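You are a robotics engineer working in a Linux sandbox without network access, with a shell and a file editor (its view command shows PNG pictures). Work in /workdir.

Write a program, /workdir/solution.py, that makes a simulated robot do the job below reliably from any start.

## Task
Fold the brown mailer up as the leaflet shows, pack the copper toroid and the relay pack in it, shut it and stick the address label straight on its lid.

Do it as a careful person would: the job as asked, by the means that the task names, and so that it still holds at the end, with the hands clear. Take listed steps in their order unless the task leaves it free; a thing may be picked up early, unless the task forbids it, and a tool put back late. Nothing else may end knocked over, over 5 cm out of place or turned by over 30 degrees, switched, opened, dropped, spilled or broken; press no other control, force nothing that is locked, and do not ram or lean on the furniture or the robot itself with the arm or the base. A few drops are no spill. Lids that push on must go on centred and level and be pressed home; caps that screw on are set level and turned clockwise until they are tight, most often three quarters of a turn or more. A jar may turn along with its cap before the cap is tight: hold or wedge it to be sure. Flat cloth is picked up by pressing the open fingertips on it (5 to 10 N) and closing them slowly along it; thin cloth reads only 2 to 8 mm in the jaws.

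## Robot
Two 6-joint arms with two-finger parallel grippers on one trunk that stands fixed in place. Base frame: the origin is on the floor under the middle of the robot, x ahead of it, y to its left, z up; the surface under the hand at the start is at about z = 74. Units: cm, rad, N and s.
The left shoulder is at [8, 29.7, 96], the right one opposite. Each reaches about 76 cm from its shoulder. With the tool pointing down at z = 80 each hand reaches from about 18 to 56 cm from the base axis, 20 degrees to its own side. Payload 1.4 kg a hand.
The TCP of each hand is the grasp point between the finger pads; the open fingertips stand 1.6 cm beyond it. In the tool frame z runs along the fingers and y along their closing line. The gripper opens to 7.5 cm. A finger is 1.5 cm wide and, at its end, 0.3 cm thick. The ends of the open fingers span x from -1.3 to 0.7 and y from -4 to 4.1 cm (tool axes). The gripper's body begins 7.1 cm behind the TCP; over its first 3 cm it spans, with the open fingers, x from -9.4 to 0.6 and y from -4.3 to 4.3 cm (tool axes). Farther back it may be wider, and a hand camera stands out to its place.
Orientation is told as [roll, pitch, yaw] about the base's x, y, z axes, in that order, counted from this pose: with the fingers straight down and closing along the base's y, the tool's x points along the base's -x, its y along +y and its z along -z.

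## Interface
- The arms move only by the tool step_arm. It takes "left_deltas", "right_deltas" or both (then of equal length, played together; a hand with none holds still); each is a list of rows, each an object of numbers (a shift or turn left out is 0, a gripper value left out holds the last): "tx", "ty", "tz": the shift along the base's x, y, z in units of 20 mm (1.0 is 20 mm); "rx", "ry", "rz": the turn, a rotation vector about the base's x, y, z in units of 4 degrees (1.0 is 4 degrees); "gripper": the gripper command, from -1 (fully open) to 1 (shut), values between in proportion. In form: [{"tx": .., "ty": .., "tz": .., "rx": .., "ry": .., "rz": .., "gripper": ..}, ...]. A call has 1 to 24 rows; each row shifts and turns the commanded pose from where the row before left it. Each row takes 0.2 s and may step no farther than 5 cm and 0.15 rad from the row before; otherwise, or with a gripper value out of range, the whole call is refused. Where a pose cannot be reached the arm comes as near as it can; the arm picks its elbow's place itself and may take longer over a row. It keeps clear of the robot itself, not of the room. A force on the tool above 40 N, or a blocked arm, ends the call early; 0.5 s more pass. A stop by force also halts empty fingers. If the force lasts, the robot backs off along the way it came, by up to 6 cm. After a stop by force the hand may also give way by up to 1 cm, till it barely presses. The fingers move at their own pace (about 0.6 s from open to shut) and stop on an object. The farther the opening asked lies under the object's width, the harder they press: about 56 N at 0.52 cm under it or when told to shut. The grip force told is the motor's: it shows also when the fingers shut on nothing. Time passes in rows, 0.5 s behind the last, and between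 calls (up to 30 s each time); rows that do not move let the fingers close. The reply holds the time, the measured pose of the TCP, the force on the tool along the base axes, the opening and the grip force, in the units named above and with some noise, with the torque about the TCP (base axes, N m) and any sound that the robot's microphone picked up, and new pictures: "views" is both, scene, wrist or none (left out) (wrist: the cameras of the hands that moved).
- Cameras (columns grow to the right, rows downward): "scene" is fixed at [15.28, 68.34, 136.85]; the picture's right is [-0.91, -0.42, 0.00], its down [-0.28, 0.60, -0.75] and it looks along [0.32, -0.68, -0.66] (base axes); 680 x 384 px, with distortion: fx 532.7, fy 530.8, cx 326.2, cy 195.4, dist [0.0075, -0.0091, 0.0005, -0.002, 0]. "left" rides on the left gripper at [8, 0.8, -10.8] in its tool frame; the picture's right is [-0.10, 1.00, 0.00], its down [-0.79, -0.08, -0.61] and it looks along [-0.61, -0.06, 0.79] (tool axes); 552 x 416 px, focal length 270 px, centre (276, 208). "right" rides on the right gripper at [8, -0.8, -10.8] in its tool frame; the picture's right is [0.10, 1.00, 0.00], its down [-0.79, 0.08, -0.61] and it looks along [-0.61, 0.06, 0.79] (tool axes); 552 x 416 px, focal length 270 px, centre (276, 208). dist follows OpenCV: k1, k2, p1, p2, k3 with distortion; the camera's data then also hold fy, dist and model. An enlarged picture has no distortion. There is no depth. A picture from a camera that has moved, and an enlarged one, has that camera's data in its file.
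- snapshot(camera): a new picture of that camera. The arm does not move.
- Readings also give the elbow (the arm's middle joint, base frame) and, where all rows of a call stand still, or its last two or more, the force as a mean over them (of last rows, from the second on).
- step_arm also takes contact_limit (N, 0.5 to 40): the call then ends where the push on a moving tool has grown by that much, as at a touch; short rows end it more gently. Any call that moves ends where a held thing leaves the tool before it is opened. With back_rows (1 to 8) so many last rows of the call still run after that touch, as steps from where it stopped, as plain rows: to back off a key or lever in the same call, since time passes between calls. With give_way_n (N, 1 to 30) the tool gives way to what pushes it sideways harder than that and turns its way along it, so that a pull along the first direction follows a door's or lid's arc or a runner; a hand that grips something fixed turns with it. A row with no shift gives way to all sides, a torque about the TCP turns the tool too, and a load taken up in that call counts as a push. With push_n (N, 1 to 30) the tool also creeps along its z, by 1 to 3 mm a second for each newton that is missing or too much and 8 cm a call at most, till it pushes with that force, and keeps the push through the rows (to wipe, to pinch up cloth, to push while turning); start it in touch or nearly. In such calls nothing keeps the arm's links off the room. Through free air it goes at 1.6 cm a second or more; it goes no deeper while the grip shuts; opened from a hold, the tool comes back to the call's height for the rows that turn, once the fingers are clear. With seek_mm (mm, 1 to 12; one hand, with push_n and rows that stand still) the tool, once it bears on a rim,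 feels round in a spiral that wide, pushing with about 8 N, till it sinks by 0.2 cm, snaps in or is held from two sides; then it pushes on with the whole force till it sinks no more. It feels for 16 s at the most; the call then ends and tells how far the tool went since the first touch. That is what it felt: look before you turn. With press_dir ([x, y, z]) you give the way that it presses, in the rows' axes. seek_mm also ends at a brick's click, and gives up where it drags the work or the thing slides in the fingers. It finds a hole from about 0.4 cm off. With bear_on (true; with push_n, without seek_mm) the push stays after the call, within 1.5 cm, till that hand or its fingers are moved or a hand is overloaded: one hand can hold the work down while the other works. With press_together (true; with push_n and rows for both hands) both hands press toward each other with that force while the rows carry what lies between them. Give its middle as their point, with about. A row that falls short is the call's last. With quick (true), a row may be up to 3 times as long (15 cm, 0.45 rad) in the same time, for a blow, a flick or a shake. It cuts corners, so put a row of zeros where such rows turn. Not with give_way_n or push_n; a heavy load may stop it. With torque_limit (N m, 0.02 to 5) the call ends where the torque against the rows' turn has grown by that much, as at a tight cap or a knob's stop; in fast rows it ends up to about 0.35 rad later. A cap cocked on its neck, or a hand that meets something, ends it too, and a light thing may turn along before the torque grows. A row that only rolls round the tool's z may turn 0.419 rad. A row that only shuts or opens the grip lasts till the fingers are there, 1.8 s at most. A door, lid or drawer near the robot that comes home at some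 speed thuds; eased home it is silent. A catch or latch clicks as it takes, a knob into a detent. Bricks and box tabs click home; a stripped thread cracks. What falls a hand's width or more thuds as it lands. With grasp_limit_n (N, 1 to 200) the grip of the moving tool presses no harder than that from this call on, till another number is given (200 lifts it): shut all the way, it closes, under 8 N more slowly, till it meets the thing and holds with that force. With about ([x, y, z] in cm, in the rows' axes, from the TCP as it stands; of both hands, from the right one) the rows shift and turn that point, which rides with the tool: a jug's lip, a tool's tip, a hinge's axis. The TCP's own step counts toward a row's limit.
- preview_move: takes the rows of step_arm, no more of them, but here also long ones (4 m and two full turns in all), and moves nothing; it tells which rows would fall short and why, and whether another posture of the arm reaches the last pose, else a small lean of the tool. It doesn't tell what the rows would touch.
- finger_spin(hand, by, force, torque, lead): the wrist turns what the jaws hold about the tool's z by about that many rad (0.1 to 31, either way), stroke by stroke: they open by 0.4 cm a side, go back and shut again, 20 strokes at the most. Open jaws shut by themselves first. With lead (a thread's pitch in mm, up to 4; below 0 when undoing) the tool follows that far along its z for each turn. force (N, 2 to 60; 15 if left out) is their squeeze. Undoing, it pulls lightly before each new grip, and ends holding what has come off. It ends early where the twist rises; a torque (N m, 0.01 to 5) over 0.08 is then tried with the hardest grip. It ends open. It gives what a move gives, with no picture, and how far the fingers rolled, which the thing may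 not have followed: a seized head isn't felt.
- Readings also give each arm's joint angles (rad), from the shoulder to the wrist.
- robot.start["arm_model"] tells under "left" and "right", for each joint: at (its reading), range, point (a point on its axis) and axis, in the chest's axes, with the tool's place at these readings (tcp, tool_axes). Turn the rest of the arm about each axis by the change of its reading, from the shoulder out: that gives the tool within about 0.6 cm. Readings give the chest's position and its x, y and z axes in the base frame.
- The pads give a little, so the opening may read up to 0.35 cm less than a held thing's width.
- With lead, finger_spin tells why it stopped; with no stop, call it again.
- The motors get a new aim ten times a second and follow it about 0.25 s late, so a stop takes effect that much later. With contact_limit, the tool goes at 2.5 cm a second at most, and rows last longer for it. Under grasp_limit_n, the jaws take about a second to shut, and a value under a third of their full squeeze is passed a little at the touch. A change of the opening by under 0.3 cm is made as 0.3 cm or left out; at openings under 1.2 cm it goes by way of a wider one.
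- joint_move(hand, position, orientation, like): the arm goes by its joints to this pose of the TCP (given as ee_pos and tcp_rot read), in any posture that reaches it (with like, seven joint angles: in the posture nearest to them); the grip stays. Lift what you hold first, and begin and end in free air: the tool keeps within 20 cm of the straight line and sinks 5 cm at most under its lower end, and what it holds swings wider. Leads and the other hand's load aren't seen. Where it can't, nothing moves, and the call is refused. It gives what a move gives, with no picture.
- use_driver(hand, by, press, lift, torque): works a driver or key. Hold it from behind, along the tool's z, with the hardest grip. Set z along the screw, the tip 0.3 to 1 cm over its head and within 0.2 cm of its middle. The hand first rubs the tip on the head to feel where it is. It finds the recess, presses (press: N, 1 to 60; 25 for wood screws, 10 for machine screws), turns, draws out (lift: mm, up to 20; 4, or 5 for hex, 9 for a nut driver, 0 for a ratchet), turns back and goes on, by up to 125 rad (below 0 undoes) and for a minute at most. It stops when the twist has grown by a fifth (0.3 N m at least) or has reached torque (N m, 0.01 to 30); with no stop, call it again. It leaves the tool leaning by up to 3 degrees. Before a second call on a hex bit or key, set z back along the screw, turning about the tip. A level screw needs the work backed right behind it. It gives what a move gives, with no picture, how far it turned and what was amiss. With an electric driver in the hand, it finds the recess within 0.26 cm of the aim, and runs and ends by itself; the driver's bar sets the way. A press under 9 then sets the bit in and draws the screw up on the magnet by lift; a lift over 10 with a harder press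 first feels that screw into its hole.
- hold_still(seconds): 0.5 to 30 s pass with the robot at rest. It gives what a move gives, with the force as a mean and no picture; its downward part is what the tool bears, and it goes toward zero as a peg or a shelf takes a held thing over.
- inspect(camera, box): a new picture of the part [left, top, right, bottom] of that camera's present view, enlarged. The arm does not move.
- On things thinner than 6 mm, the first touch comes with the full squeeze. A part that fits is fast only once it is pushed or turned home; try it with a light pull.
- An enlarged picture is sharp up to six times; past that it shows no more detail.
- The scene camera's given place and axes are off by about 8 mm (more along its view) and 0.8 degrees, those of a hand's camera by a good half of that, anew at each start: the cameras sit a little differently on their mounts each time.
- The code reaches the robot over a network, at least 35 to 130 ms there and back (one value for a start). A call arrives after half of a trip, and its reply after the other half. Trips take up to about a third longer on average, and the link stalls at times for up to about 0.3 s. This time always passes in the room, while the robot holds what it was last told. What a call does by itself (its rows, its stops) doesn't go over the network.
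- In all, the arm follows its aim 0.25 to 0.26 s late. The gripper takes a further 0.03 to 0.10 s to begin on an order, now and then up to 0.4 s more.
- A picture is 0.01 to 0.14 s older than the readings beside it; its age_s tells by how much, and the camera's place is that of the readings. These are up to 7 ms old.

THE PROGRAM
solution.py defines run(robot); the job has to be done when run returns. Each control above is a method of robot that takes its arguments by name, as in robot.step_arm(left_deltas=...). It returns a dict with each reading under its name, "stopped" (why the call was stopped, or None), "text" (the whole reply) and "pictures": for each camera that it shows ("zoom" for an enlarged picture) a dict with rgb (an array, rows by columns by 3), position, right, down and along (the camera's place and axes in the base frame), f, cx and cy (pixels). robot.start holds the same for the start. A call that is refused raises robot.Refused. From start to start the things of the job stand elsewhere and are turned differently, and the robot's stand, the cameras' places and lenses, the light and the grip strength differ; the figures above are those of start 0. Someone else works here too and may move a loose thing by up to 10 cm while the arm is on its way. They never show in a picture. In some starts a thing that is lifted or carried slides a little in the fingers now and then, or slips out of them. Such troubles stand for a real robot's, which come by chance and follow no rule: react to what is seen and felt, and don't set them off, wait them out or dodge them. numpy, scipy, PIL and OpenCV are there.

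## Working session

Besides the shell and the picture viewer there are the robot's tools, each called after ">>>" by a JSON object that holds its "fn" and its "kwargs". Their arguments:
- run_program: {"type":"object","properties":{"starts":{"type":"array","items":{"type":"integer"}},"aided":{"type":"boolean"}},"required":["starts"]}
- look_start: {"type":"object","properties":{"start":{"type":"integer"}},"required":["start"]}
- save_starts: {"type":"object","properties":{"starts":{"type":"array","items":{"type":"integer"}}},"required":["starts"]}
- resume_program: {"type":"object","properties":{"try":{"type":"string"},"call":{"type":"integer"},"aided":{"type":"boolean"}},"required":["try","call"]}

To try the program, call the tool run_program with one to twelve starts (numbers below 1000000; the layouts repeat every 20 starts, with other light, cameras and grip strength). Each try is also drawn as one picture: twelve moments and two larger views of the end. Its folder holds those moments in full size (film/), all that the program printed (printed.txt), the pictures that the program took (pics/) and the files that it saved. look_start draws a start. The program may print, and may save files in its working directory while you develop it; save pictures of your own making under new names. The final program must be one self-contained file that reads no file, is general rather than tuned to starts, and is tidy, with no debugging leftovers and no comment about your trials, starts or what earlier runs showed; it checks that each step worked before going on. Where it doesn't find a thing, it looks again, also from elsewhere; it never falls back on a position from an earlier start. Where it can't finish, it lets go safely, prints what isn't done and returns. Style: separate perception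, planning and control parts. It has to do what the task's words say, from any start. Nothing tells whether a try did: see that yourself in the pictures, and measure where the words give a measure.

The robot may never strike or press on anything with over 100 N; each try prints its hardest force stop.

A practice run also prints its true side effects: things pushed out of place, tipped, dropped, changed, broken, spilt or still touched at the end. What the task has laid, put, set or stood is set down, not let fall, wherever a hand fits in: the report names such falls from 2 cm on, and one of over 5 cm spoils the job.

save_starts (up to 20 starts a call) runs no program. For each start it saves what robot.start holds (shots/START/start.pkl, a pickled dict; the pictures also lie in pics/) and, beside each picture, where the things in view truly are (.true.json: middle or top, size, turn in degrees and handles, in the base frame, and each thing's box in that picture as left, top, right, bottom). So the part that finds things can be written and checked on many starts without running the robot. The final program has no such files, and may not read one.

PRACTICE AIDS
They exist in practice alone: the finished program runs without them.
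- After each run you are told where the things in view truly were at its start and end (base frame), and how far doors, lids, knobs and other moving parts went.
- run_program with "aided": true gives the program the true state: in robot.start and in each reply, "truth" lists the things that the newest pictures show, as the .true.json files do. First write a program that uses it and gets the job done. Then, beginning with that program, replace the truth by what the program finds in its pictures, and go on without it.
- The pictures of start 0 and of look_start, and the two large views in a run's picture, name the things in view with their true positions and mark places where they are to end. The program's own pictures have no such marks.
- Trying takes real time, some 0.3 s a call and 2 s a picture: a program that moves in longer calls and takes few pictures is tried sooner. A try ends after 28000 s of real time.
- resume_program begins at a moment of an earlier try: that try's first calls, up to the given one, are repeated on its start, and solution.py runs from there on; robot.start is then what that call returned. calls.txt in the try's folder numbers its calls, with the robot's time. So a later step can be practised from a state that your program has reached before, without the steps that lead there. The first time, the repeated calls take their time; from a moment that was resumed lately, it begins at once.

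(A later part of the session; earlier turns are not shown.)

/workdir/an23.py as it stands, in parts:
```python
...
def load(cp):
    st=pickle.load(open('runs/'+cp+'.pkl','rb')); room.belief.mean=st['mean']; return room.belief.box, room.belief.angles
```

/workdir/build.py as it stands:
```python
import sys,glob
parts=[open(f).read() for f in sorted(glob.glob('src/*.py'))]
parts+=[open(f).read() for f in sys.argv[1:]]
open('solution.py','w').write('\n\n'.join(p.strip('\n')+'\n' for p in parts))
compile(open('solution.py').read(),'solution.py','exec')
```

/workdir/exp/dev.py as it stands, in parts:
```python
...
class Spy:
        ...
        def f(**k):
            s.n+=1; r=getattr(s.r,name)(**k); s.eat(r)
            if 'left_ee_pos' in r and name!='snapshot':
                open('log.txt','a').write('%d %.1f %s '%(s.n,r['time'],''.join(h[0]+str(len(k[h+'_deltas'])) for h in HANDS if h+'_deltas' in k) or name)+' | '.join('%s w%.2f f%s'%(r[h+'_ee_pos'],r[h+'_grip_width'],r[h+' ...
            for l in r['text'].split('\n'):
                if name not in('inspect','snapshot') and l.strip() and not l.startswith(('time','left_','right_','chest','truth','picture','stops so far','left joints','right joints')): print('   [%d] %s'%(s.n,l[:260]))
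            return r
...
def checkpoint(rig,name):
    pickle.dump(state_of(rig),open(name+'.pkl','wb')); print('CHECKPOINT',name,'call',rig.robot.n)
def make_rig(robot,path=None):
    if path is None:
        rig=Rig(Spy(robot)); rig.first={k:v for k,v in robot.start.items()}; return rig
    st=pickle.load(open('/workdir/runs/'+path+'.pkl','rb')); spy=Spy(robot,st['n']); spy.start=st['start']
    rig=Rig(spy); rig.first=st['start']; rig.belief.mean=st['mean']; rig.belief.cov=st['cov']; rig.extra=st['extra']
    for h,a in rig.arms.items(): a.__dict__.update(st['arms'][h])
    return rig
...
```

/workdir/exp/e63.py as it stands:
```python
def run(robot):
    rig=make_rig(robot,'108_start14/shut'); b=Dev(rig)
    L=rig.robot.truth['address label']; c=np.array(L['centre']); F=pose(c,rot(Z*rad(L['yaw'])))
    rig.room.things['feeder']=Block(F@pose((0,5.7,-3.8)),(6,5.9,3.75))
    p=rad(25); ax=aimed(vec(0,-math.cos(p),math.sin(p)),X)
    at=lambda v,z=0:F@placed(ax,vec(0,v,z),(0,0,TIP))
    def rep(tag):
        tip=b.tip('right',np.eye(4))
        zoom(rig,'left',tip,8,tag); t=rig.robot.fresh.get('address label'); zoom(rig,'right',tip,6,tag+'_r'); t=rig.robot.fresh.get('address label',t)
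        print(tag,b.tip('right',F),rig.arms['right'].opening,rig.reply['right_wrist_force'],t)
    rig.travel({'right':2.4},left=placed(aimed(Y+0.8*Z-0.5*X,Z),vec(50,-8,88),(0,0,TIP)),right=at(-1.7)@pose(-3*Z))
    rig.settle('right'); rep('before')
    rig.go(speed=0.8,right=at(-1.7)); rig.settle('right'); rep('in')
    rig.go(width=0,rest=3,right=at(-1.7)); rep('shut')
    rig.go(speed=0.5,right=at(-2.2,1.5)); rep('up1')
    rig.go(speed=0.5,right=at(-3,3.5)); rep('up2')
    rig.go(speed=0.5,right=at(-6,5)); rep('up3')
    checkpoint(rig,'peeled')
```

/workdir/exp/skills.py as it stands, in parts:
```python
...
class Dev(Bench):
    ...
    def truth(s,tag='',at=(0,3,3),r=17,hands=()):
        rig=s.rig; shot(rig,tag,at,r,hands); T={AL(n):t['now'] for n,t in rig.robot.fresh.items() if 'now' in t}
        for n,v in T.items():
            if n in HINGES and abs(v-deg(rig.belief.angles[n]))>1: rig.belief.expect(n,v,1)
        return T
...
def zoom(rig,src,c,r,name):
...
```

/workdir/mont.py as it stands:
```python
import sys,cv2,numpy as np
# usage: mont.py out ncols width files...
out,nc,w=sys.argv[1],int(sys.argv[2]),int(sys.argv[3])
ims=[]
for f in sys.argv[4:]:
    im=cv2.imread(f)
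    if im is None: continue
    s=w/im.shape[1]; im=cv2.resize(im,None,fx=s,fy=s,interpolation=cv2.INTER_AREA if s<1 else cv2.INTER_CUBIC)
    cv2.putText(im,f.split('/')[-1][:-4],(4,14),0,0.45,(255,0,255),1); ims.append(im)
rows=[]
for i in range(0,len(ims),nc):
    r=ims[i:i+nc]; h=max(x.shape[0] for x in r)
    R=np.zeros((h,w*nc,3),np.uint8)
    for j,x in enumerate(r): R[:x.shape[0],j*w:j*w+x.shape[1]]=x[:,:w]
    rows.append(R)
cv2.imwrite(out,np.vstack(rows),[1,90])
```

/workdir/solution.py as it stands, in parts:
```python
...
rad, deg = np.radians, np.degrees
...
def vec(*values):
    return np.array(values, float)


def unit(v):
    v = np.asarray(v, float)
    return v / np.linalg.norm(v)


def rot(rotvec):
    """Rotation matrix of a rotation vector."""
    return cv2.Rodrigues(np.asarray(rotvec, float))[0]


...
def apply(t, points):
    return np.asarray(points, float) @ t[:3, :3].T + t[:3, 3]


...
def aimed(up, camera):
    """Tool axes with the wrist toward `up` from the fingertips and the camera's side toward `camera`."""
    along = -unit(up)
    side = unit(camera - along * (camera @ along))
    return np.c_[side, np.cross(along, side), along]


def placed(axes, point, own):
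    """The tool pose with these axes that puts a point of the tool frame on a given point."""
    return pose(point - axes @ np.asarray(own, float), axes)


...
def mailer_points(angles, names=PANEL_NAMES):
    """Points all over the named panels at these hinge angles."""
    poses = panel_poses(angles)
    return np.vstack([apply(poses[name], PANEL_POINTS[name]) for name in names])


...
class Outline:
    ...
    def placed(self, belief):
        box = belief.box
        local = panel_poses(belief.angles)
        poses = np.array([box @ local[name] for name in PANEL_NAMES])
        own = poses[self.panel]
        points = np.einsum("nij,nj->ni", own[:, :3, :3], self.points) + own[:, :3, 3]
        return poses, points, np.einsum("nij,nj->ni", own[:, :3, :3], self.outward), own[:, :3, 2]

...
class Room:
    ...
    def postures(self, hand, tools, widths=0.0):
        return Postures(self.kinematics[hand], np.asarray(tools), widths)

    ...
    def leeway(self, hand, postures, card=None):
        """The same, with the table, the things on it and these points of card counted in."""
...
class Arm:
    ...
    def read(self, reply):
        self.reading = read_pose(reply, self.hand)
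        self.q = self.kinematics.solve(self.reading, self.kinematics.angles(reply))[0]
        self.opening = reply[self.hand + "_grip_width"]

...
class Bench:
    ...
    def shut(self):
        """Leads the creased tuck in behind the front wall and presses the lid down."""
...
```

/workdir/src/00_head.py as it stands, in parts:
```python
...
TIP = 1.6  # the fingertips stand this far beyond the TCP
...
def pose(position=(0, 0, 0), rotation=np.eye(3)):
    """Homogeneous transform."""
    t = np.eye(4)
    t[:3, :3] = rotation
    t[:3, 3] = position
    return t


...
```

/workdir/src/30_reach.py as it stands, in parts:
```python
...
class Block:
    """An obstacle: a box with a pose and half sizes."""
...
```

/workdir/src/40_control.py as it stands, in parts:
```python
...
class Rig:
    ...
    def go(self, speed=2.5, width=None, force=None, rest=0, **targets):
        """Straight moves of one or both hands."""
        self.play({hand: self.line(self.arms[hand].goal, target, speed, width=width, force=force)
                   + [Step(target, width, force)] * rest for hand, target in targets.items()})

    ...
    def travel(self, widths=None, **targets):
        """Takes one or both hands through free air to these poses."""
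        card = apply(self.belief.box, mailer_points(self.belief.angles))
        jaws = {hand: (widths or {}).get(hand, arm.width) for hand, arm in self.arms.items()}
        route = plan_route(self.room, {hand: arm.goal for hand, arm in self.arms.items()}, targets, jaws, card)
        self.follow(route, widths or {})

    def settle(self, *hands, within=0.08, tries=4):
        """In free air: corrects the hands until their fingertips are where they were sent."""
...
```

>>> {"fn": "resume_program", "kwargs": {"try": "108_start14", "call": 416, "aided": true}}

```text
start 14: the program crashed; ended at 754 s after 1 calls; force stops 0; side effects: none; picture: runs/110_start14/film.png
truly, at the start (base frame, cm): brown mailer middle [38.2, 2.4, 74.1], turned -85.0 degrees; copper toroid middle [48.5, 26.3, 74.8], turned 20.0 degrees; brown mailer inside top [38.6, 2.4, 74.3], turned -85.0 degrees; relay pack middle [32.5, 27.2, 74.8], turned -124.0 degrees; address label middle [57.9, -29.0, 81.6], turned -109.0 degrees; brown mailer left wall top middle [36.9, 17.1, 74.1], turned to -0.0 degrees (shut 90.0, open 0.0); brown mailer left inner wall middle [36.7, 20.1, 74.1], turned to -0.0 degrees (shut 90.0, open 0.0); brown mailer left outer wall middle [37.2, 14.0, 74.1], turned to -0.0 degrees (shut 90.0, open 0.0); brown mailer right front ear middle [32.0, -8.7, 74.1], turned to -0.0 degrees (shut 90.0, open 0.0); brown mailer left front ear middle [30.2, 12.1, 74.1], turned to -0.0 degrees (shut 90.0, open 0.0); brown mailer front wall middle [31.0, 1.7, 74.1], turned to 0.0 degrees (shut 90.0, open 0.0); brown mailer left back ear middle [44.5, 13.4, 74.1], turned to 0.0 degrees (shut 90.0, open 0.0); brown mailer right outer wall middle [39.3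, -9.2, 74.1], turned to -0.0 degrees (shut 90.0, open 0.0); brown mailer right wall top middle [39.5, -12.4, 74.1], turned to -0.0 degrees (shut 90.0, open 0.0); brown mailer right inner wall middle [39.8, -15.4, 74.1], turned to -0.0 degrees (shut 90.0, open 0.0); brown mailer left lid wing middle [51.8, 13.3, 74.1], turned to 0.0 degrees (shut 90.0, open 0.0)
truly, at the end (base frame, cm): copper toroid middle [48.5, 26.3, 74.8], turned 20.0 degrees; relay pack middle [32.5, 27.2, 74.8], turned -124.0 degrees; address label middle [57.9, -29.0, 81.6], turned -109.0 degrees; brown mailer lid middle [39.1, -3.4, 79.5], turned to 91.5 degrees (shut 90.0, open 0.0); brown mailer back wall middle [43.5, -4.0, 77.0], turned to 91.4 degrees (shut 90.0, open 0.0); brown mailer right wall top middle [37.9, -11.9, 79.8], turned to 80.7 degrees (shut 90.0, open 0.0); brown mailer left wall top middle [40.2, 5.0, 79.8], turned to 82.1 degrees (shut 90.0, open 0.0); brown mailer front wall middle [34.5, -2.8, 76.9], turned to 89.1 degrees (shut 90.0, open 0.0); brown mailer right lid wing middle [38.2, -11.1, 77.5], turned to 88.9 degrees (shut 90.0, open 0.0); brown mailer left lid wing middle [40.2, 4.2, 77.5], turned to 88.9 degrees (shut 90.0, open 0.0); brown mailer right inner wall middle [38.0, -11.5, 77.1], turned to 98.4 degrees (shut 90.0, open 0.0); brown mailer left inner wall middle [40.1, 4.7, 77.1], turned to 97.1 degrees (shut 90.0, open 0.0); brown mailer right outer wall middle [37.9, -12.2, 77.0], turned to 89.6 degrees (shut 90.0, open 0.0); brown mailer left outer wall middle [40.2, 5.4, 77.0], turned to 89.5 degrees (shut 90.0, open 0.0); label feeder middle [63.3, -30.9, 77.7], turned -109.0 degrees; leaflet middle [76.5, 9.4, 87.3], turned -102.0 degrees
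truly, parts that move: brown mailer left wall top turns from 90 (shut) to 0 (open) degrees: -0 at the start, -0 to 82.1 on the way, 82.1 at the end; brown mailer left inner wall turns from 90 (shut) to 0 (open) degrees: -0 at the start, -0 to 97.1 on the way, 97.1 at the end; brown mailer left outer wall turns from 90 (shut) to 0 (open) degrees: -0 at the start, -0 to 89.5 on the way, 89.5 at the end; brown mailer right front ear turns from 90 (shut) to 0 (open) degrees: -0 at the start, -0 to -0 on the way, -0 at the end; brown mailer left front ear turns from 90 (shut) to 0 (open) degrees: -0 at the start, -0 to -0 on the way, -0 at the end; brown mailer front wall turns from 90 (shut) to 0 (open) degrees: 0 at the start, 0 to 89.1 on the way, 89.1 at the end; brown mailer left back ear turns from 90 (shut) to 0 (open) degrees: 0 at the start, 0 to 0 on the way, 0 at the end; brown mailer right outer wall turns from 90 (shut) to 0 (open) degrees: -0 at the start, -0 to 89.6 on the way, 89.6 at the end
Traceback (most recent call last):
  File "solution.py", line 1998, in run
    rig.travel({'right':2.4},left=placed(aimed(Y+0.8*Z-0.5*X,Z),vec(50,-8,88),(0,0,TIP)),right=at(-1.7)@pose(-3*Z))
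    ~~~~~~~~~~^^^^^^^^^^^^^^^^^^^^^^^^^^^^^^^^^^^^^^^^^^^^^^^^^^^^^^^^^^^^^^^^^^^^^^^^^^^^^^^^^^^^^^^^^^^^^^^^^^^^^
  File "solution.py", line 1480, in travel
    self.follow(route, widths or {})
    ~~~~~~~~~~~^^^^^^^^^^^^^^^^^^^^^
  File "solution.py", line 1473, in follow
    self.play({hand: paths[hand] for hand in moved})
    ~~~~~~~~~^^^^^^^^^^^^^^^^^^^^^^^^^^^^^^^^^^^^^^^
  File "solution.py", line 1451, in play
    played = self.send({hand: self.arms[hand].rows([path[min(i, len(path) - 1)] for i in part])
                              ~~~~~~~~~~~~~~~~~~~~^^^^^^^^^^^^^^^^^^^^^^^^^^^^^^^^^^^^^^^^^^^^^
  File "solution.py", line 1387, in rows
    raise Trouble(f"out of the {self.hand} arm's reach")
<run_path>.Trouble: out of the left arm's reach
```

```bash
cd /workdir && cat >> exp/skills.py <<'E'
def observer(rig,hand,target,direction,dist):
    mount=rig.arms[hand].mount; ray=unit(mount[:3,:3]@vec(0,-0.35,1)); d=unit(direction); opts=[]
    for a in range(0,360,10):
        base=aimed(d,rot(d*rad(a))@np.cross(d,Z)); own=aimed(-ray,X)
        R=base@own.T; opts.append(placed(R,target+d*dist,mount[:3,3]))
    lee=rig.room.leeway(hand,rig.room.postures(hand,opts,7.5),apply(rig.belief.box,mailer_points(rig.belief.angles)))
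    print('observer leeway',lee.max()); return opts[int(np.argmax(lee))]
E
sed -i "s/left=placed(aimed(Y+0.8\*Z-0.5\*X,Z),vec(50,-8,88),(0,0,TIP))/left=observer(rig,'left',c,vec(-.1,1,.45),36)/" exp/e63.py && python3 build.py exp/dev.py exp/skills.py exp/e63.py && cat > an21.py <<'E'
exec(open('solution.py').read())
class R: pass
st=pickle.load(open('runs/108_start14/shut.pkl','rb')); r=R(); r.start=st['start']; r.Refused=None
rig=make_rig(r,'108_start14/shut')
for d in (vec(-.1,1,.45),vec(-.2,1,.6),vec(-.1,1,.3)):
  for dist in (30,36,42): print(observer(rig,'left',vec(57.9,-29,81.6),d,dist)[:3,3])
E
python3 an21.py
```

```text
observer leeway 6.84481760064242
[ 53.   -14.34  90.03]
observer leeway 7.611642463961824
[52.8  -9.09 93.  ]
observer leeway 7.704206659896563
[52.25 -3.64 95.45]
observer leeway 6.090266944284056
[ 51.53 -15.63  91.11]
observer leeway 7.4650775208454005
[ 50.78 -10.82  94.68]
observer leeway 7.692098550580482
[50.14 -5.97 98.22]
observer leeway 7.541665994689403
[ 53.24 -13.51  88.53]
observer leeway 9.14535825531077
[52.67 -7.78 90.25]
observer leeway 9.828322999526783
[52.52 -2.17 92.45]
```

>>> {"fn": "resume_program", "kwargs": {"try": "108_start14", "call": 416, "aided": true}}

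```text
start 14: the program ran to its end; ended at 767 s after 23 calls; force stops 0; side effects: order label is still touched; picture: runs/111_start14/film.png
truly, at the start (base frame, cm): brown mailer middle [38.2, 2.4, 74.1], turned -85.0 degrees; copper toroid middle [48.5, 26.3, 74.8], turned 20.0 degrees; brown mailer inside top [38.6, 2.4, 74.3], turned -85.0 degrees; relay pack middle [32.5, 27.2, 74.8], turned -124.0 degrees; address label middle [57.9, -29.0, 81.6], turned -109.0 degrees; brown mailer left wall top middle [36.9, 17.1, 74.1], turned to -0.0 degrees (shut 90.0, open 0.0); brown mailer left inner wall middle [36.7, 20.1, 74.1], turned to -0.0 degrees (shut 90.0, open 0.0); brown mailer left outer wall middle [37.2, 14.0, 74.1], turned to -0.0 degrees (shut 90.0, open 0.0); brown mailer right front ear middle [32.0, -8.7, 74.1], turned to -0.0 degrees (shut 90.0, open 0.0); brown mailer left front ear middle [30.2, 12.1, 74.1], turned to -0.0 degrees (shut 90.0, open 0.0); brown mailer front wall middle [31.0, 1.7, 74.1], turned to 0.0 degrees (shut 90.0, open 0.0); brown mailer left back ear middle [44.5, 13.4, 74.1], turned to 0.0 degrees (shut 90.0, open 0.0); brown mailer right outer wall middle [39.3, -9.2, 74.1], turned to -0.0 degrees (shut 90.0, open 0.0); brown mailer right wall top middle [39.5, -12.4, 74.1], turned to -0.0 degrees (shut 90.0, open 0.0); brown mailer right inner wall middle [39.8, -15.4, 74.1], turned to -0.0 degrees (shut 90.0, open 0.0); brown mailer left lid wing middle [51.8, 13.3, 74.1], turned to 0.0 degrees (shut 90.0, open 0.0)
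truly, at the end (base frame, cm): copper toroid middle [48.5, 26.3, 74.8], turned 20.0 degrees; relay pack middle [32.5, 27.2, 74.8], turned -124.0 degrees; address label middle [52.5, -27.5, 82.0], turned -108.0 degrees; label feeder middle [57.9, -29.2, 77.7], turned -108.0 degrees; brown mailer right wall top middle [37.9, -11.9, 79.8], turned to 80.7 degrees (shut 90.0, open 0.0); brown mailer right outer wall middle [37.9, -12.2, 77.0], turned to 89.6 degrees (shut 90.0, open 0.0); brown mailer right inner wall middle [38.0, -11.5, 77.1], turned to 98.4 degrees (shut 90.0, open 0.0); brown mailer lid middle [39.1, -3.4, 79.5], turned to 91.5 degrees (shut 90.0, open 0.0); brown mailer left wall top middle [40.2, 5.0, 79.8], turned to 82.1 degrees (shut 90.0, open 0.0); brown mailer left outer wall middle [40.2, 5.4, 77.0], turned to 89.5 degrees (shut 90.0, open 0.0); brown mailer front wall middle [34.5, -2.8, 76.9], turned to 89.1 degrees (shut 90.0, open 0.0); leaflet middle [76.5, 9.4, 87.3], turned -102.0 degrees
truly, parts that move: brown mailer left wall top turns from 90 (shut) to 0 (open) degrees: -0 at the start, -0 to 82.1 on the way, 82.1 at the end; brown mailer left inner wall turns from 90 (shut) to 0 (open) degrees: -0 at the start, -0 to 97.1 on the way, 97.1 at the end; brown mailer left outer wall turns from 90 (shut) to 0 (open) degrees: -0 at the start, -0 to 89.5 on the way, 89.5 at the end; brown mailer right front ear turns from 90 (shut) to 0 (open) degrees: -0 at the start, -0 to -0 on the way, -0 at the end; brown mailer left front ear turns from 90 (shut) to 0 (open) degrees: -0 at the start, -0 to -0 on the way, -0 at the end; brown mailer front wall turns from 90 (shut) to 0 (open) degrees: 0 at the start, 0 to 89.1 on the way, 89.1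 at the end; brown mailer left back ear turns from 90 (shut) to 0 (open) degrees: 0 at the start, 0 to 0 on the way, 0 at the end; brown mailer right outer wall turns from 90 (shut) to 0 (open) degrees: -0 at the start, -0 to 89.6 on the way, 89.6 at the end
observer leeway 7.611642463961824
before [ 0.01 -4.42  1.26] 2.38 [3.7, 2.5, -4.9] {'name': 'address label', 'centre': [57.9, -29.0, 81.6], 'size': [8.0, 5.2, 0.0], 'yaw': -109.0, 'tilt': 0, 'foot_top_z': [81.5, 81.6]}
in [ 0.02 -1.63  0.07] 2.38 [-1.6, -1.8, -5.0] {'name': 'address label', 'centre': [57.9, -29.0, 81.6], 'size': [8.0, 5.2, 0.0], 'yaw': -109.0, 'tilt': 0, 'foot_top_z': [81.5, 81.6]}
shut [-0.04 -1.59  0.16] 0.03 [-1.2, -2.4, 0.0] {'name': 'address label', 'centre': [57.9, -29.1, 81.9], 'size': [8.0, 5.2, 0.0], 'yaw': -109.0, 'tilt': 0, 'foot_top_z': [81.5, 82.3]}
up1 [ 0.03 -1.95  0.26] 0.03 [16.3, -0.8, -6.6] {'name': 'address label', 'centre': [57.7, -29.0, 81.9], 'size': [8.0, 5.2, 0.0], 'yaw': -109.0, 'tilt': 0, 'foot_top_z': [81.5, 82.4]}
up2 [ 0.23 -3.59  0.36] 0.03 [13.5, -2.7, -8.3] {'name': 'address label', 'centre': [56.0, -28.6, 82.0], 'size': [8.0, 5.2, 0.0], 'yaw': -108.0, 'tilt': 0, 'foot_top_z': [81.5, 82.5]}
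up3 [ 0.36 -7.23  0.48] 0.03 [11.2, -2.5, -17.2] {'name': 'address label', 'centre': [52.5, -27.5, 82.0], 'size': [8.0, 5.2, 0.0], 'yaw': -108.0, 'tilt': 0, 'foot_top_z': [81.5, 82.5]}
CHECKPOINT peeled call 439
```

```bash
cd /workdir && d=$(ls -d runs/* | tail -1); python3 mont.py v/a.jpg 4 400 $d/z*.png
```

```text
(no output)
```

View /workdir/v/a.jpg

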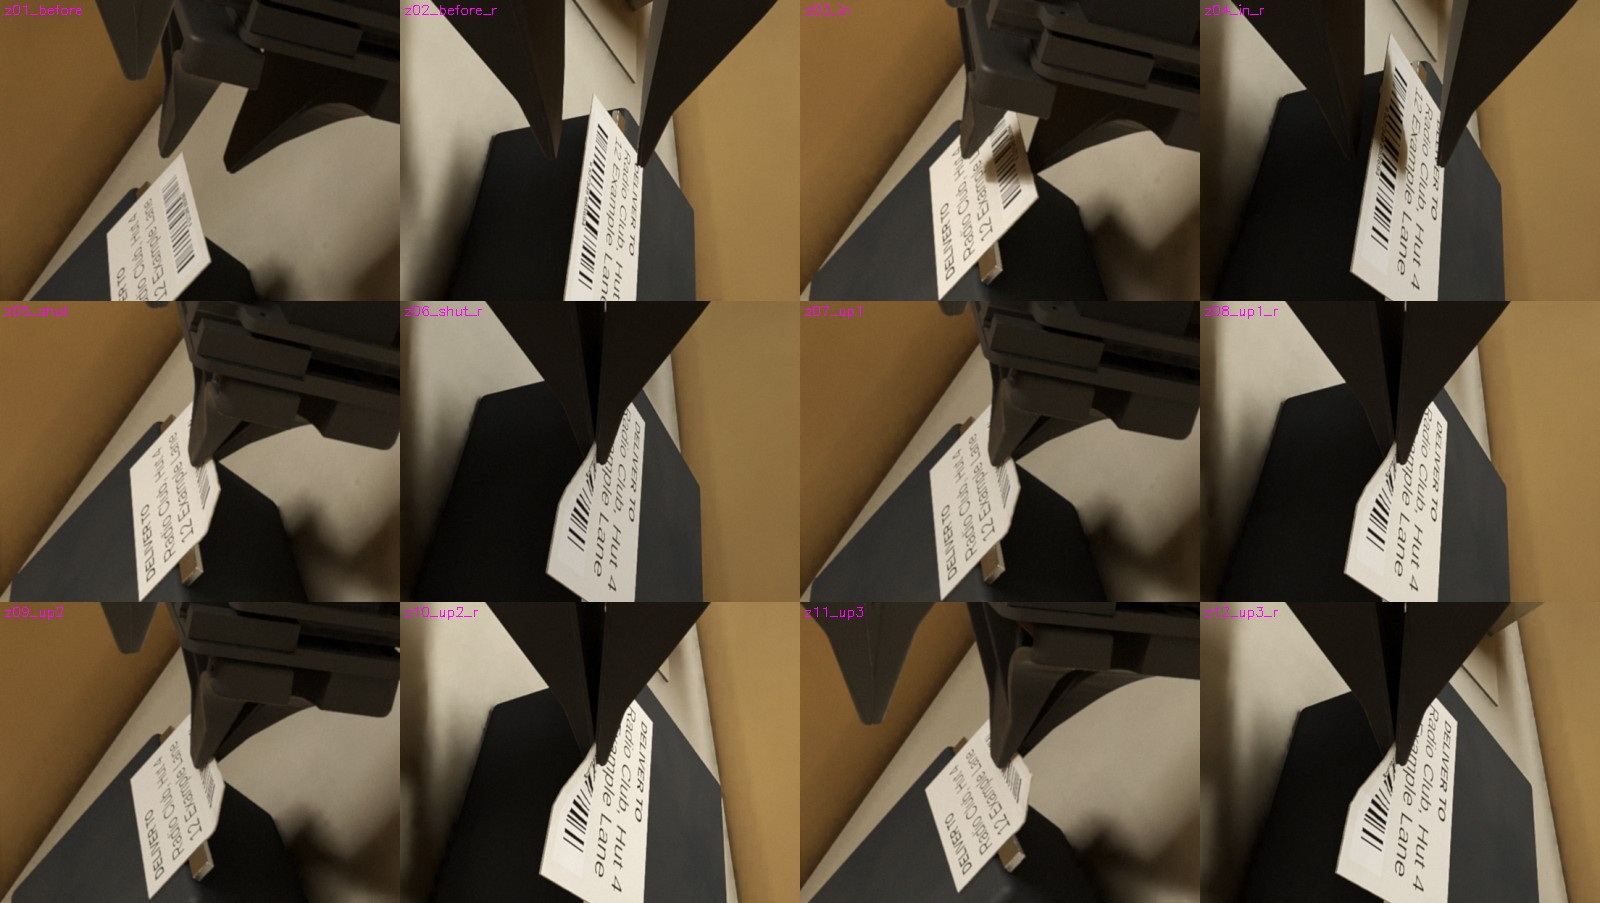

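```bash
cd /workdir && cat > exp/e63.py <<'E'
def run(robot):
    rig=make_rig(robot,'108_start14/shut'); b=Dev(rig)
    L=rig.robot.truth['address label']; c=np.array(L['centre']); F=pose(c,rot(Z*rad(L['yaw'])))
    rig.room.things['feeder']=Block(F@pose((0,5.7,-3.8)),(6,5.9,3.75))
    at=lambda v,z=0,p=25:F@placed(aimed(vec(0,-math.cos(rad(p)),math.sin(rad(p))),X),vec(0,v,z),(0,0,TIP))
    def rep(tag):
        tip=b.tip('right',np.eye(4))
        zoom(rig,'left',tip,8,tag); t=rig.robot.fresh.get('address label'); f=rig.robot.fresh.get('label feeder',{})
        print(tag,b.tip('right',F),rig.arms['right'].opening,rig.reply['right_wrist_force'],t and (t['centre'],t['tilt'],t['foot_top_z']),f.get('centre'))
    rig.travel({'right':2.4},left=observer(rig,'left',c+Z*2,vec(.15,1,.3),40),right=at(-1.8)@pose(-3*Z))
    rig.settle('right')
    rig.go(speed=0.8,right=at(-1.8)); rig.settle('right')
    rig.go(width=0,rest=3,right=at(-1.8)); rep('shut'); checkpoint(rig,'gripped')
    for i,(v,z,p) in enumerate([(-1.5,.8,45),(-.8,1.3,66),(0,2.1,66),(0.8,2.9,66),(1.6,3.7,66),(2.4,4.5,66),(2.4,6.5,66)]):
        rig.go(speed=0.5,right=at(v,z,p)); rep('p%d'%i)
    checkpoint(rig,'peeled')
E
python3 build.py exp/dev.py exp/skills.py exp/e63.py
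```

```text
(no output)
```

>>> {"fn": "resume_program", "kwargs": {"try": "108_start14", "call": 416, "aided": true}}

```text
start 14: the program ran to its end; ended at 778 s after 26 calls; force stops 0; side effects: order label is still touched; picture: runs/112_start14/film.png
truly, at the start (base frame, cm): brown mailer middle [38.2, 2.4, 74.1], turned -85.0 degrees; copper toroid middle [48.5, 26.3, 74.8], turned 20.0 degrees; brown mailer inside top [38.6, 2.4, 74.3], turned -85.0 degrees; relay pack middle [32.5, 27.2, 74.8], turned -124.0 degrees; address label middle [57.9, -29.0, 81.6], turned -109.0 degrees; brown mailer left wall top middle [36.9, 17.1, 74.1], turned to -0.0 degrees (shut 90.0, open 0.0); brown mailer left inner wall middle [36.7, 20.1, 74.1], turned to -0.0 degrees (shut 90.0, open 0.0); brown mailer left outer wall middle [37.2, 14.0, 74.1], turned to -0.0 degrees (shut 90.0, open 0.0); brown mailer right front ear middle [32.0, -8.7, 74.1], turned to -0.0 degrees (shut 90.0, open 0.0); brown mailer left front ear middle [30.2, 12.1, 74.1], turned to -0.0 degrees (shut 90.0, open 0.0); brown mailer front wall middle [31.0, 1.7, 74.1], turned to 0.0 degrees (shut 90.0, open 0.0); brown mailer left back ear middle [44.5, 13.4, 74.1], turned to 0.0 degrees (shut 90.0, open 0.0); brown mailer right outer wall middle [39.3, -9.2, 74.1], turned to -0.0 degrees (shut 90.0, open 0.0); brown mailer right wall top middle [39.5, -12.4, 74.1], turned to -0.0 degrees (shut 90.0, open 0.0); brown mailer right inner wall middle [39.8, -15.4, 74.1], turned to -0.0 degrees (shut 90.0, open 0.0); brown mailer left lid wing middle [51.8, 13.3, 74.1], turned to 0.0 degrees (shut 90.0, open 0.0)
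truly, at the end (base frame, cm): copper toroid middle [48.5, 26.3, 74.8], turned 20.0 degrees; relay pack middle [32.5, 27.2, 74.8], turned -124.0 degrees; address label middle [58.4, -29.2, 83.1], turned -109.0 degrees; label feeder middle [63.6, -31.0, 78.1], turned -109.0 degrees; brown mailer back wall middle [43.5, -4.0, 77.0], turned to 91.4 degrees (shut 90.0, open 0.0); leaflet middle [76.5, 9.4, 87.3], turned -102.0 degrees; brown mailer lid middle [39.1, -3.4, 79.5], turned to 91.5 degrees (shut 90.0, open 0.0); brown mailer left wall top middle [40.2, 5.0, 79.8], turned to 82.1 degrees (shut 90.0, open 0.0); brown mailer right wall top middle [37.9, -11.9, 79.8], turned to 80.7 degrees (shut 90.0, open 0.0); brown mailer right outer wall middle [37.9, -12.2, 77.0], turned to 89.6 degrees (shut 90.0, open 0.0); brown mailer left inner wall middle [40.1, 4.7, 77.1], turned to 97.1 degrees (shut 90.0, open 0.0); brown mailer right lid wing middle [38.2, -11.1, 77.5], turned to 88.9 degrees (shut 90.0, open 0.0); brown mailer left outer wall middle [40.2, 5.4, 77.0], turned to 89.5 degrees (shut 90.0, open 0.0); brown mailer right inner wall middle [38.0, -11.5, 77.1], turned to 98.4 degrees (shut 90.0, open 0.0); brown mailer front wall middle [34.5, -2.8, 76.9], turned to 89.1 degrees (shut 90.0, open 0.0)
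truly, parts that move: brown mailer left wall top turns from 90 (shut) to 0 (open) degrees: -0 at the start, -0 to 82.1 on the way, 82.1 at the end; brown mailer left inner wall turns from 90 (shut) to 0 (open) degrees: -0 at the start, -0 to 97.1 on the way, 97.1 at the end; brown mailer left outer wall turns from 90 (shut) to 0 (open) degrees: -0 at the start, -0 to 89.5 on the way, 89.5 at the end; brown mailer right front ear turns from 90 (shut) to 0 (open) degrees: -0 at the start, -0 to -0 on the way, -0 at the end; brown mailer left front ear turns from 90 (shut) to 0 (open) degrees: -0 at the start, -0 to -0 on the way, -0 at the end; brown mailer front wall turns from 90 (shut) to 0 (open) degrees: 0 at the start, 0 to 89.1 on the way, 89.1 at the end; brown mailer left back ear turns from 90 (shut) to 0 (open) degrees: 0 at the start, 0 to 0 on the way, 0 at the end; brown mailer right outer wall turns from 90 (shut) to 0 (open) degrees: -0 at the start, -0 to 89.6 on the way, 89.6 at the end
observer leeway 4.855526650541156
shut [-0.11 -1.68  0.21] 0.03 [-8.0, -1.1, 5.9] ([57.9, -29.1, 81.9], 0, [81.5, 82.3]) [63.3, -30.9, 77.7]
CHECKPOINT gripped call 428
p0 [-0.1  -1.52  0.5 ] 0.03 [1.2, 0.5, -5.1] ([57.9, -29.1, 82.2], 0, [81.5, 82.8]) [63.3, -30.9, 77.7]
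p1 [-0.11 -1.25  0.84] 0.03 [-8.8, -1.0, -1.4] ([57.9, -29.2, 82.4], 0, [81.5, 83.2]) [63.3, -30.9, 77.7]
p2 [-0.1  -1.17  0.9 ] 0.03 [-12.6, -0.3, -1.8] ([57.9, -29.2, 82.4], 0, [81.5, 83.2]) [63.3, -30.9, 77.7]
p3 [-0.08 -1.14  1.02] 0.03 [-10.7, 0.8, -3.0] ([57.9, -29.2, 82.4], 0, [81.5, 83.2]) [63.3, -30.9, 77.7]
p4 [-0.1  -1.08  1.17] 0.03 [-16.3, 0.3, -3.4] ([57.9, -29.2, 82.4], 0, [81.5, 83.2]) [63.3, -30.9, 77.7]
p5 [-0.05 -1.02  1.34] 0.03 [-14.0, 0.6, -3.1] ([57.9, -29.3, 82.4], 0, [81.5, 83.3]) [63.3, -30.9, 77.7]
p6 [-0.08 -0.56  2.53] 0.0 [-4.0, 1.4, -11.8] ([58.4, -29.2, 83.1], 4, [82.1, 84.1]) [63.6, -31.0, 78.1]
CHECKPOINT peeled call 442
```

```bash
cd /workdir && d=$(ls -d runs/* | tail -1); python3 mont.py v/a.jpg 4 400 $d/z*.png
```

```text
(no output)
```

View /workdir/v/a.jpg

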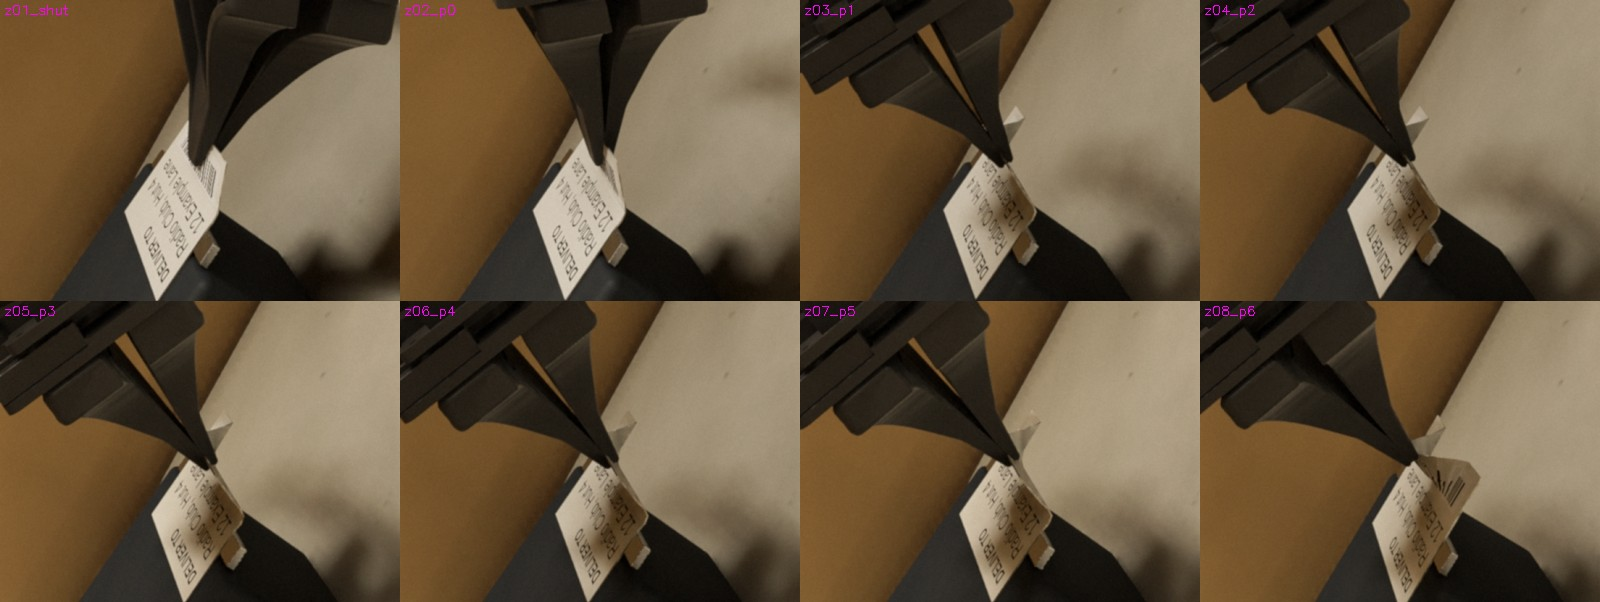

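```bash
cd /workdir && python3 - <<'E'
import cv2,numpy as np,glob
ims=[]
for n in ('z01_shut','z03_p1','z07_p5','z08_p6'):
    im=cv2.imread(f'runs/112_start14/{n}.png'); ims.append(cv2.resize(im[120:400,130:430],None,fx=2.2,fy=2.2,interpolation=cv2.INTER_CUBIC))
cv2.imwrite('v/a.jpg',np.vstack([np.hstack(ims[:2]),np.hstack(ims[2:])]))
E
tail -22 runs/112_start14/log.txt | cut -d'|' -f2; tail -5 runs/112_start14/calls.txt | cut -c1-300
```

```text
 [52.59, -27.2, 83.87] w2.38 f[1.5, 0.2, 3.2]
 [52.48, -27.19, 83.64] w2.38 f[3.7, 2.7, -5.1]
 [52.48, -27.19, 83.63] w2.38 f[4.3, 2.6, -6.0]
 [52.45, -27.19, 83.68] w2.38 f[4.1, 3.1, -6.2]
 [52.52, -27.19, 83.93] w2.38 f[4.1, 3.0, -5.6]
 [55.18, -28.07, 82.66] w2.38 f[-6.1, -0.2, 4.5]
 [55.16, -27.84, 82.53] w2.38 f[-5.1, -1.7, 3.1]
 [55.11, -28.21, 82.65] w2.38 f[1.5, 0.3, 4.3]
 [54.9, -28.18, 82.51] w2.38 f[4.9, 0.6, -5.2]
 [55.08, -28.13, 82.52] w2.38 f[-6.5, -0.7, 4.5]
 [55.16, -28.08, 82.57] w0.03 f[-8.0, -1.1, 5.9]
 [55.67, -28.21, 83.25] w0.03 f[1.2, 0.5, -5.1]
 [56.29, -28.44, 83.61] w0.03 f[-8.8, -1.0, -1.4]
 [56.4, -28.48, 83.68] w0.03 f[-12.6, -0.3, -1.8]
 [56.46, -28.52, 83.81] w0.03 f[-10.7, 0.8, -3.0]
 [56.56, -28.54, 83.97] w0.03 f[-16.3, 0.3, -3.4]
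 [56.64, -28.62, 84.15] w0.03 f[-14.0, 0.6, -3.1]
 [57.13, -28.76, 85.5] w0.00 f[-4.0, 1.4, -11.8]
438 775.0 s inspect
439 776.3 s step_arm
440 776.4 s inspect
441 778.0 s step_arm
442 778.1 s inspect
```

View /workdir/v/a.jpg

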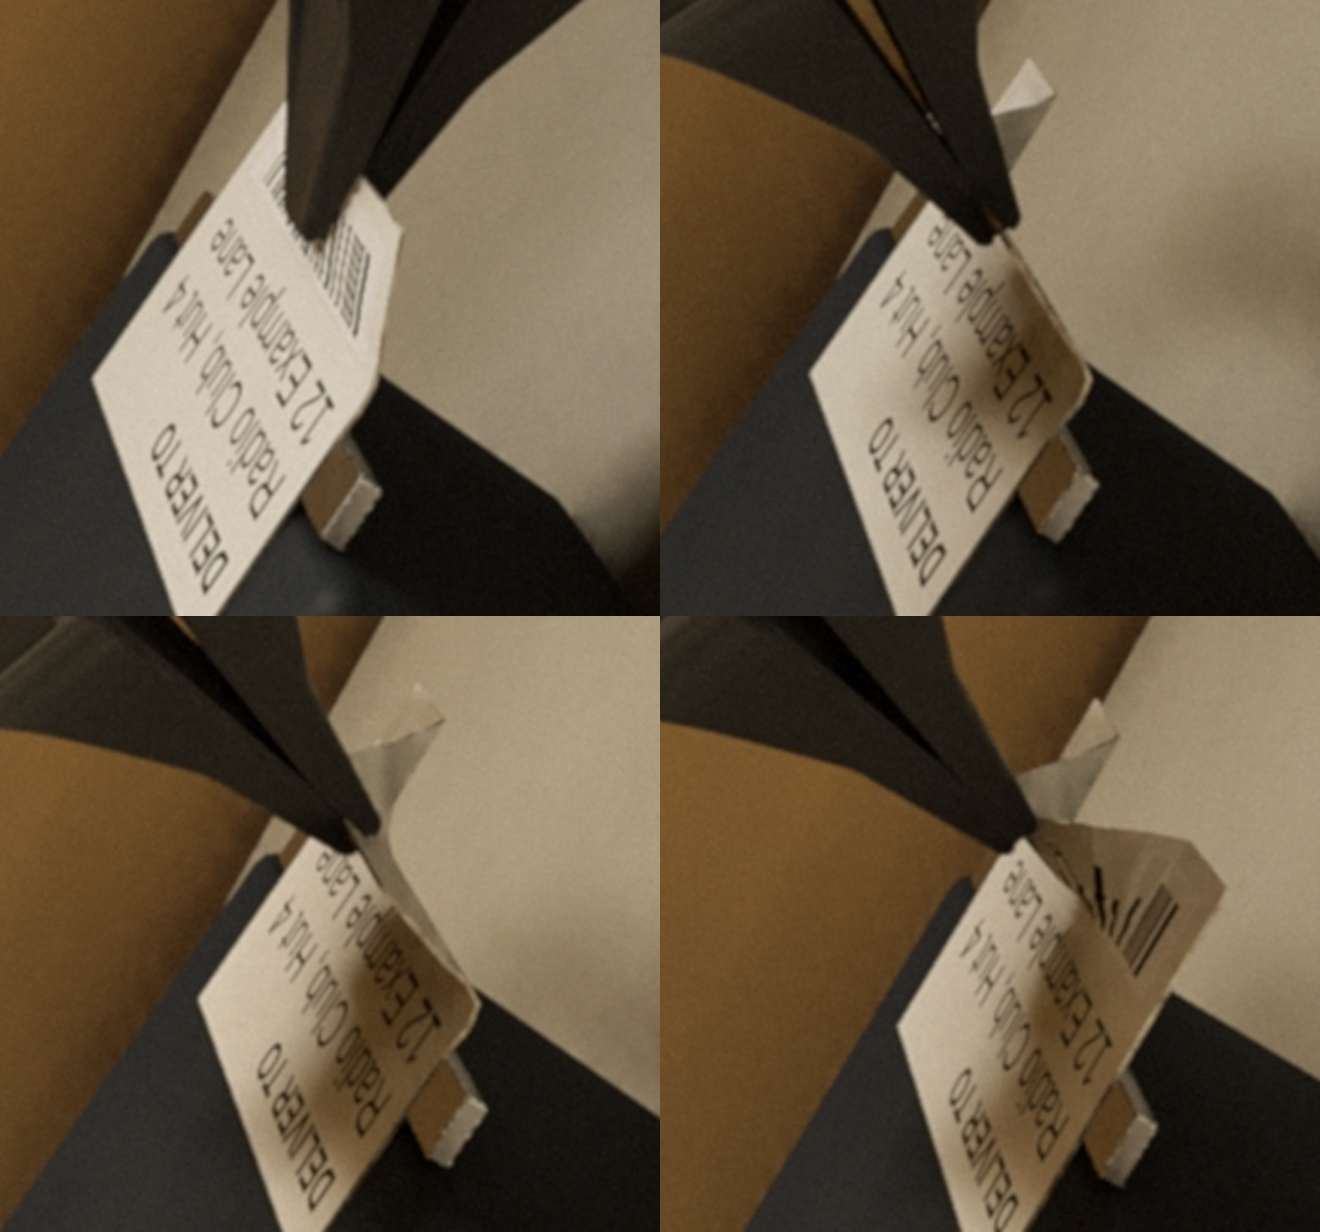

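```bash
cd /workdir && cat > exp/e63.py <<'E'
def run(robot):
    rig=make_rig(robot,'112_start14/gripped'); b=Dev(rig)
    c=vec(57.9,-29,81.6); F=pose(c,rot(Z*rad(-109)))
    at=lambda v,z=0,p=25,u=0,yaw=0:F@placed(rot(Z*rad(yaw))@aimed(vec(0,-math.cos(rad(p)),math.sin(rad(p))),X),vec(u,v,z),(0,0,TIP))
    def rep(tag):
        tip=b.tip('right',np.eye(4))
        zoom(rig,'left',tip,6,tag); t=rig.robot.fresh.get('address label'); f=rig.robot.fresh.get('label feeder',{})
        print(tag,b.tip('right',F),rig.arms['right'].opening,rig.reply['right_wrist_force'],t and (t['centre'],t['tilt'],t['foot_top_z']),f.get('centre'))
    rig.travel(left=observer(rig,'left',c+Z*1,vec(-.25,1,.9),34))
    rep('0')
    rig.go(speed=0.5,right=at(-1.8,0,14)); rig.go(speed=.3,right=at(-2.6,0,14),rest=15); rep('out')
    rig.go(speed=.3,right=at(-2.6,-2.5,14),rest=10); rep('down')
    rig.go(speed=.5,right=at(-1.8,0,20)); rig.go(speed=.5,right=at(-1.8,1,30,2.5,15),rest=5); rep('side')
    rig.go(speed=.5,right=at(-1.5,1,50)); rig.go(speed=.5,right=at(-.5,3,66),rest=5); rep('up'); rig.robot.hold_still(seconds=15); rep('up15')
    rig.go(speed=.5,right=at(3,3,68),rest=5); rep('over')
    rig.go(speed=.5,right=at(6,1.5,66),rest=5); rep('over2')
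E
python3 build.py exp/dev.py exp/skills.py exp/e63.py
```

```text
(no output)
```

>>> {"fn": "resume_program", "kwargs": {"try": "112_start14", "call": 428, "aided": true}}

```text
start 14: the program crashed; ended at 787 s after 11 calls; force stops 0; side effects: order label is still touched; picture: runs/113_start14/film.png
truly, at the start (base frame, cm): brown mailer middle [38.2, 2.4, 74.1], turned -85.0 degrees; copper toroid middle [48.5, 26.3, 74.8], turned 20.0 degrees; brown mailer inside top [38.6, 2.4, 74.3], turned -85.0 degrees; relay pack middle [32.5, 27.2, 74.8], turned -124.0 degrees; address label middle [57.9, -29.0, 81.6], turned -109.0 degrees; brown mailer left wall top middle [36.9, 17.1, 74.1], turned to -0.0 degrees (shut 90.0, open 0.0); brown mailer left inner wall middle [36.7, 20.1, 74.1], turned to -0.0 degrees (shut 90.0, open 0.0); brown mailer left outer wall middle [37.2, 14.0, 74.1], turned to -0.0 degrees (shut 90.0, open 0.0); brown mailer right front ear middle [32.0, -8.7, 74.1], turned to -0.0 degrees (shut 90.0, open 0.0); brown mailer left front ear middle [30.2, 12.1, 74.1], turned to -0.0 degrees (shut 90.0, open 0.0); brown mailer front wall middle [31.0, 1.7, 74.1], turned to 0.0 degrees (shut 90.0, open 0.0); brown mailer left back ear middle [44.5, 13.4, 74.1], turned to 0.0 degrees (shut 90.0, open 0.0); brown mailer right outer wall middle [39.3, -9.2, 74.1], turned to -0.0 degrees (shut 90.0, open 0.0); brown mailer right wall top middle [39.5, -12.4, 74.1], turned to -0.0 degrees (shut 90.0, open 0.0); brown mailer right inner wall middle [39.8, -15.4, 74.1], turned to -0.0 degrees (shut 90.0, open 0.0); brown mailer left lid wing middle [51.8, 13.3, 74.1], turned to 0.0 degrees (shut 90.0, open 0.0)
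truly, at the end (base frame, cm): copper toroid middle [48.5, 26.3, 74.8], turned 20.0 degrees; relay pack middle [32.5, 27.2, 74.8], turned -124.0 degrees; address label middle [56.9, -30.3, 82.3], turned -110.0 degrees; label feeder middle [63.3, -30.9, 77.7], turned -109.0 degrees; brown mailer right wall top middle [37.9, -11.9, 79.8], turned to 80.7 degrees (shut 90.0, open 0.0); brown mailer lid middle [39.1, -3.4, 79.5], turned to 91.5 degrees (shut 90.0, open 0.0); brown mailer right inner wall middle [38.0, -11.5, 77.1], turned to 98.4 degrees (shut 90.0, open 0.0); brown mailer left wall top middle [40.2, 5.0, 79.8], turned to 82.1 degrees (shut 90.0, open 0.0); brown mailer front wall middle [34.5, -2.8, 76.9], turned to 89.1 degrees (shut 90.0, open 0.0); brown mailer left outer wall middle [40.2, 5.4, 77.0], turned to 89.5 degrees (shut 90.0, open 0.0); leaflet middle [76.5, 9.4, 87.3], turned -102.0 degrees
truly, parts that move: brown mailer left wall top turns from 90 (shut) to 0 (open) degrees: -0 at the start, -0 to 82.1 on the way, 82.1 at the end; brown mailer left inner wall turns from 90 (shut) to 0 (open) degrees: -0 at the start, -0 to 97.1 on the way, 97.1 at the end; brown mailer left outer wall turns from 90 (shut) to 0 (open) degrees: -0 at the start, -0 to 89.5 on the way, 89.5 at the end; brown mailer right front ear turns from 90 (shut) to 0 (open) degrees: -0 at the start, -0 to -0 on the way, -0 at the end; brown mailer left front ear turns from 90 (shut) to 0 (open) degrees: -0 at the start, -0 to -0 on the way, -0 at the end; brown mailer front wall turns from 90 (shut) to 0 (open) degrees: 0 at the start, 0 to 89.1 on the way, 89.1 at the end; brown mailer left back ear turns from 90 (shut) to 0 (open) degrees: 0 at the start, 0 to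 0 on the way, 0 at the end; brown mailer right outer wall turns from 90 (shut) to 0 (open) degrees: -0 at the start, -0 to -0 on the way, -0 at the end
observer leeway 3.9357569772520065
0 [-0.1  -1.67  0.18] 0.03 [-7.9, -2.2, 5.1] ([57.9, -29.1, 81.9], 0, [81.5, 82.3]) [63.3, -30.9, 77.7]
out [-0.08 -1.85  0.05] 0.03 [12.6, -1.6, -7.2] ([57.9, -29.1, 81.8], 0, [81.5, 82.0]) [63.3, -30.9, 77.7]
down [-0.11 -1.84 -0.11] 0.03 [-1.8, -4.0, 7.2] ([57.9, -29.0, 81.7], 0, [81.5, 81.9]) [63.3, -30.9, 77.7]
side [ 2.18 -1.91  0.84] 0.03 [4.0, 1.1, -5.4] ([57.1, -30.9, 82.5], 4, [81.9, 83.2]) [63.3, -30.9, 77.7]
   [439] right hand out of reach, approached as far as the arm can: row 15 (row 15: the arm would meet the other arm; short by 0.7 cm and 0.017 rad)
Traceback (most recent call last):
  File "solution.py", line 2008, in run
    rig.go(speed=.5,right=at(-1.5,1,50)); rig.go(speed=.5,right=at(-.5,3,66),rest=5); rep('up'); rig.robot.hold_still(seconds=15); rep('up15')
    ~~~~~~^^^^^^^^^^^^^^^^^^^^^^^^^^^^^^
  File "solution.py", line 1462, in go
    self.play({hand: self.line(self.arms[hand].goal, target, speed, width=width, force=force)
    ~~~~~~~~~^^^^^^^^^^^^^^^^^^^^^^^^^^^^^^^^^^^^^^^^^^^^^^^^^^^^^^^^^^^^^^^^^^^^^^^^^^^^^^^^
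  File "solution.py", line 1451, in play
    played = self.send({hand: self.arms[hand].rows([path[min(i, len(path) - 1)] for i in part])
  File "solution.py", line 1434, in send
    raise Trouble("a move fell short")
<run_path>.Trouble: a move fell short
```

```bash
cd /workdir && d=$(ls -d runs/* | tail -1); python3 mont.py v/a.jpg 4 400 $d/z*.png
```

```text
(no output)
```

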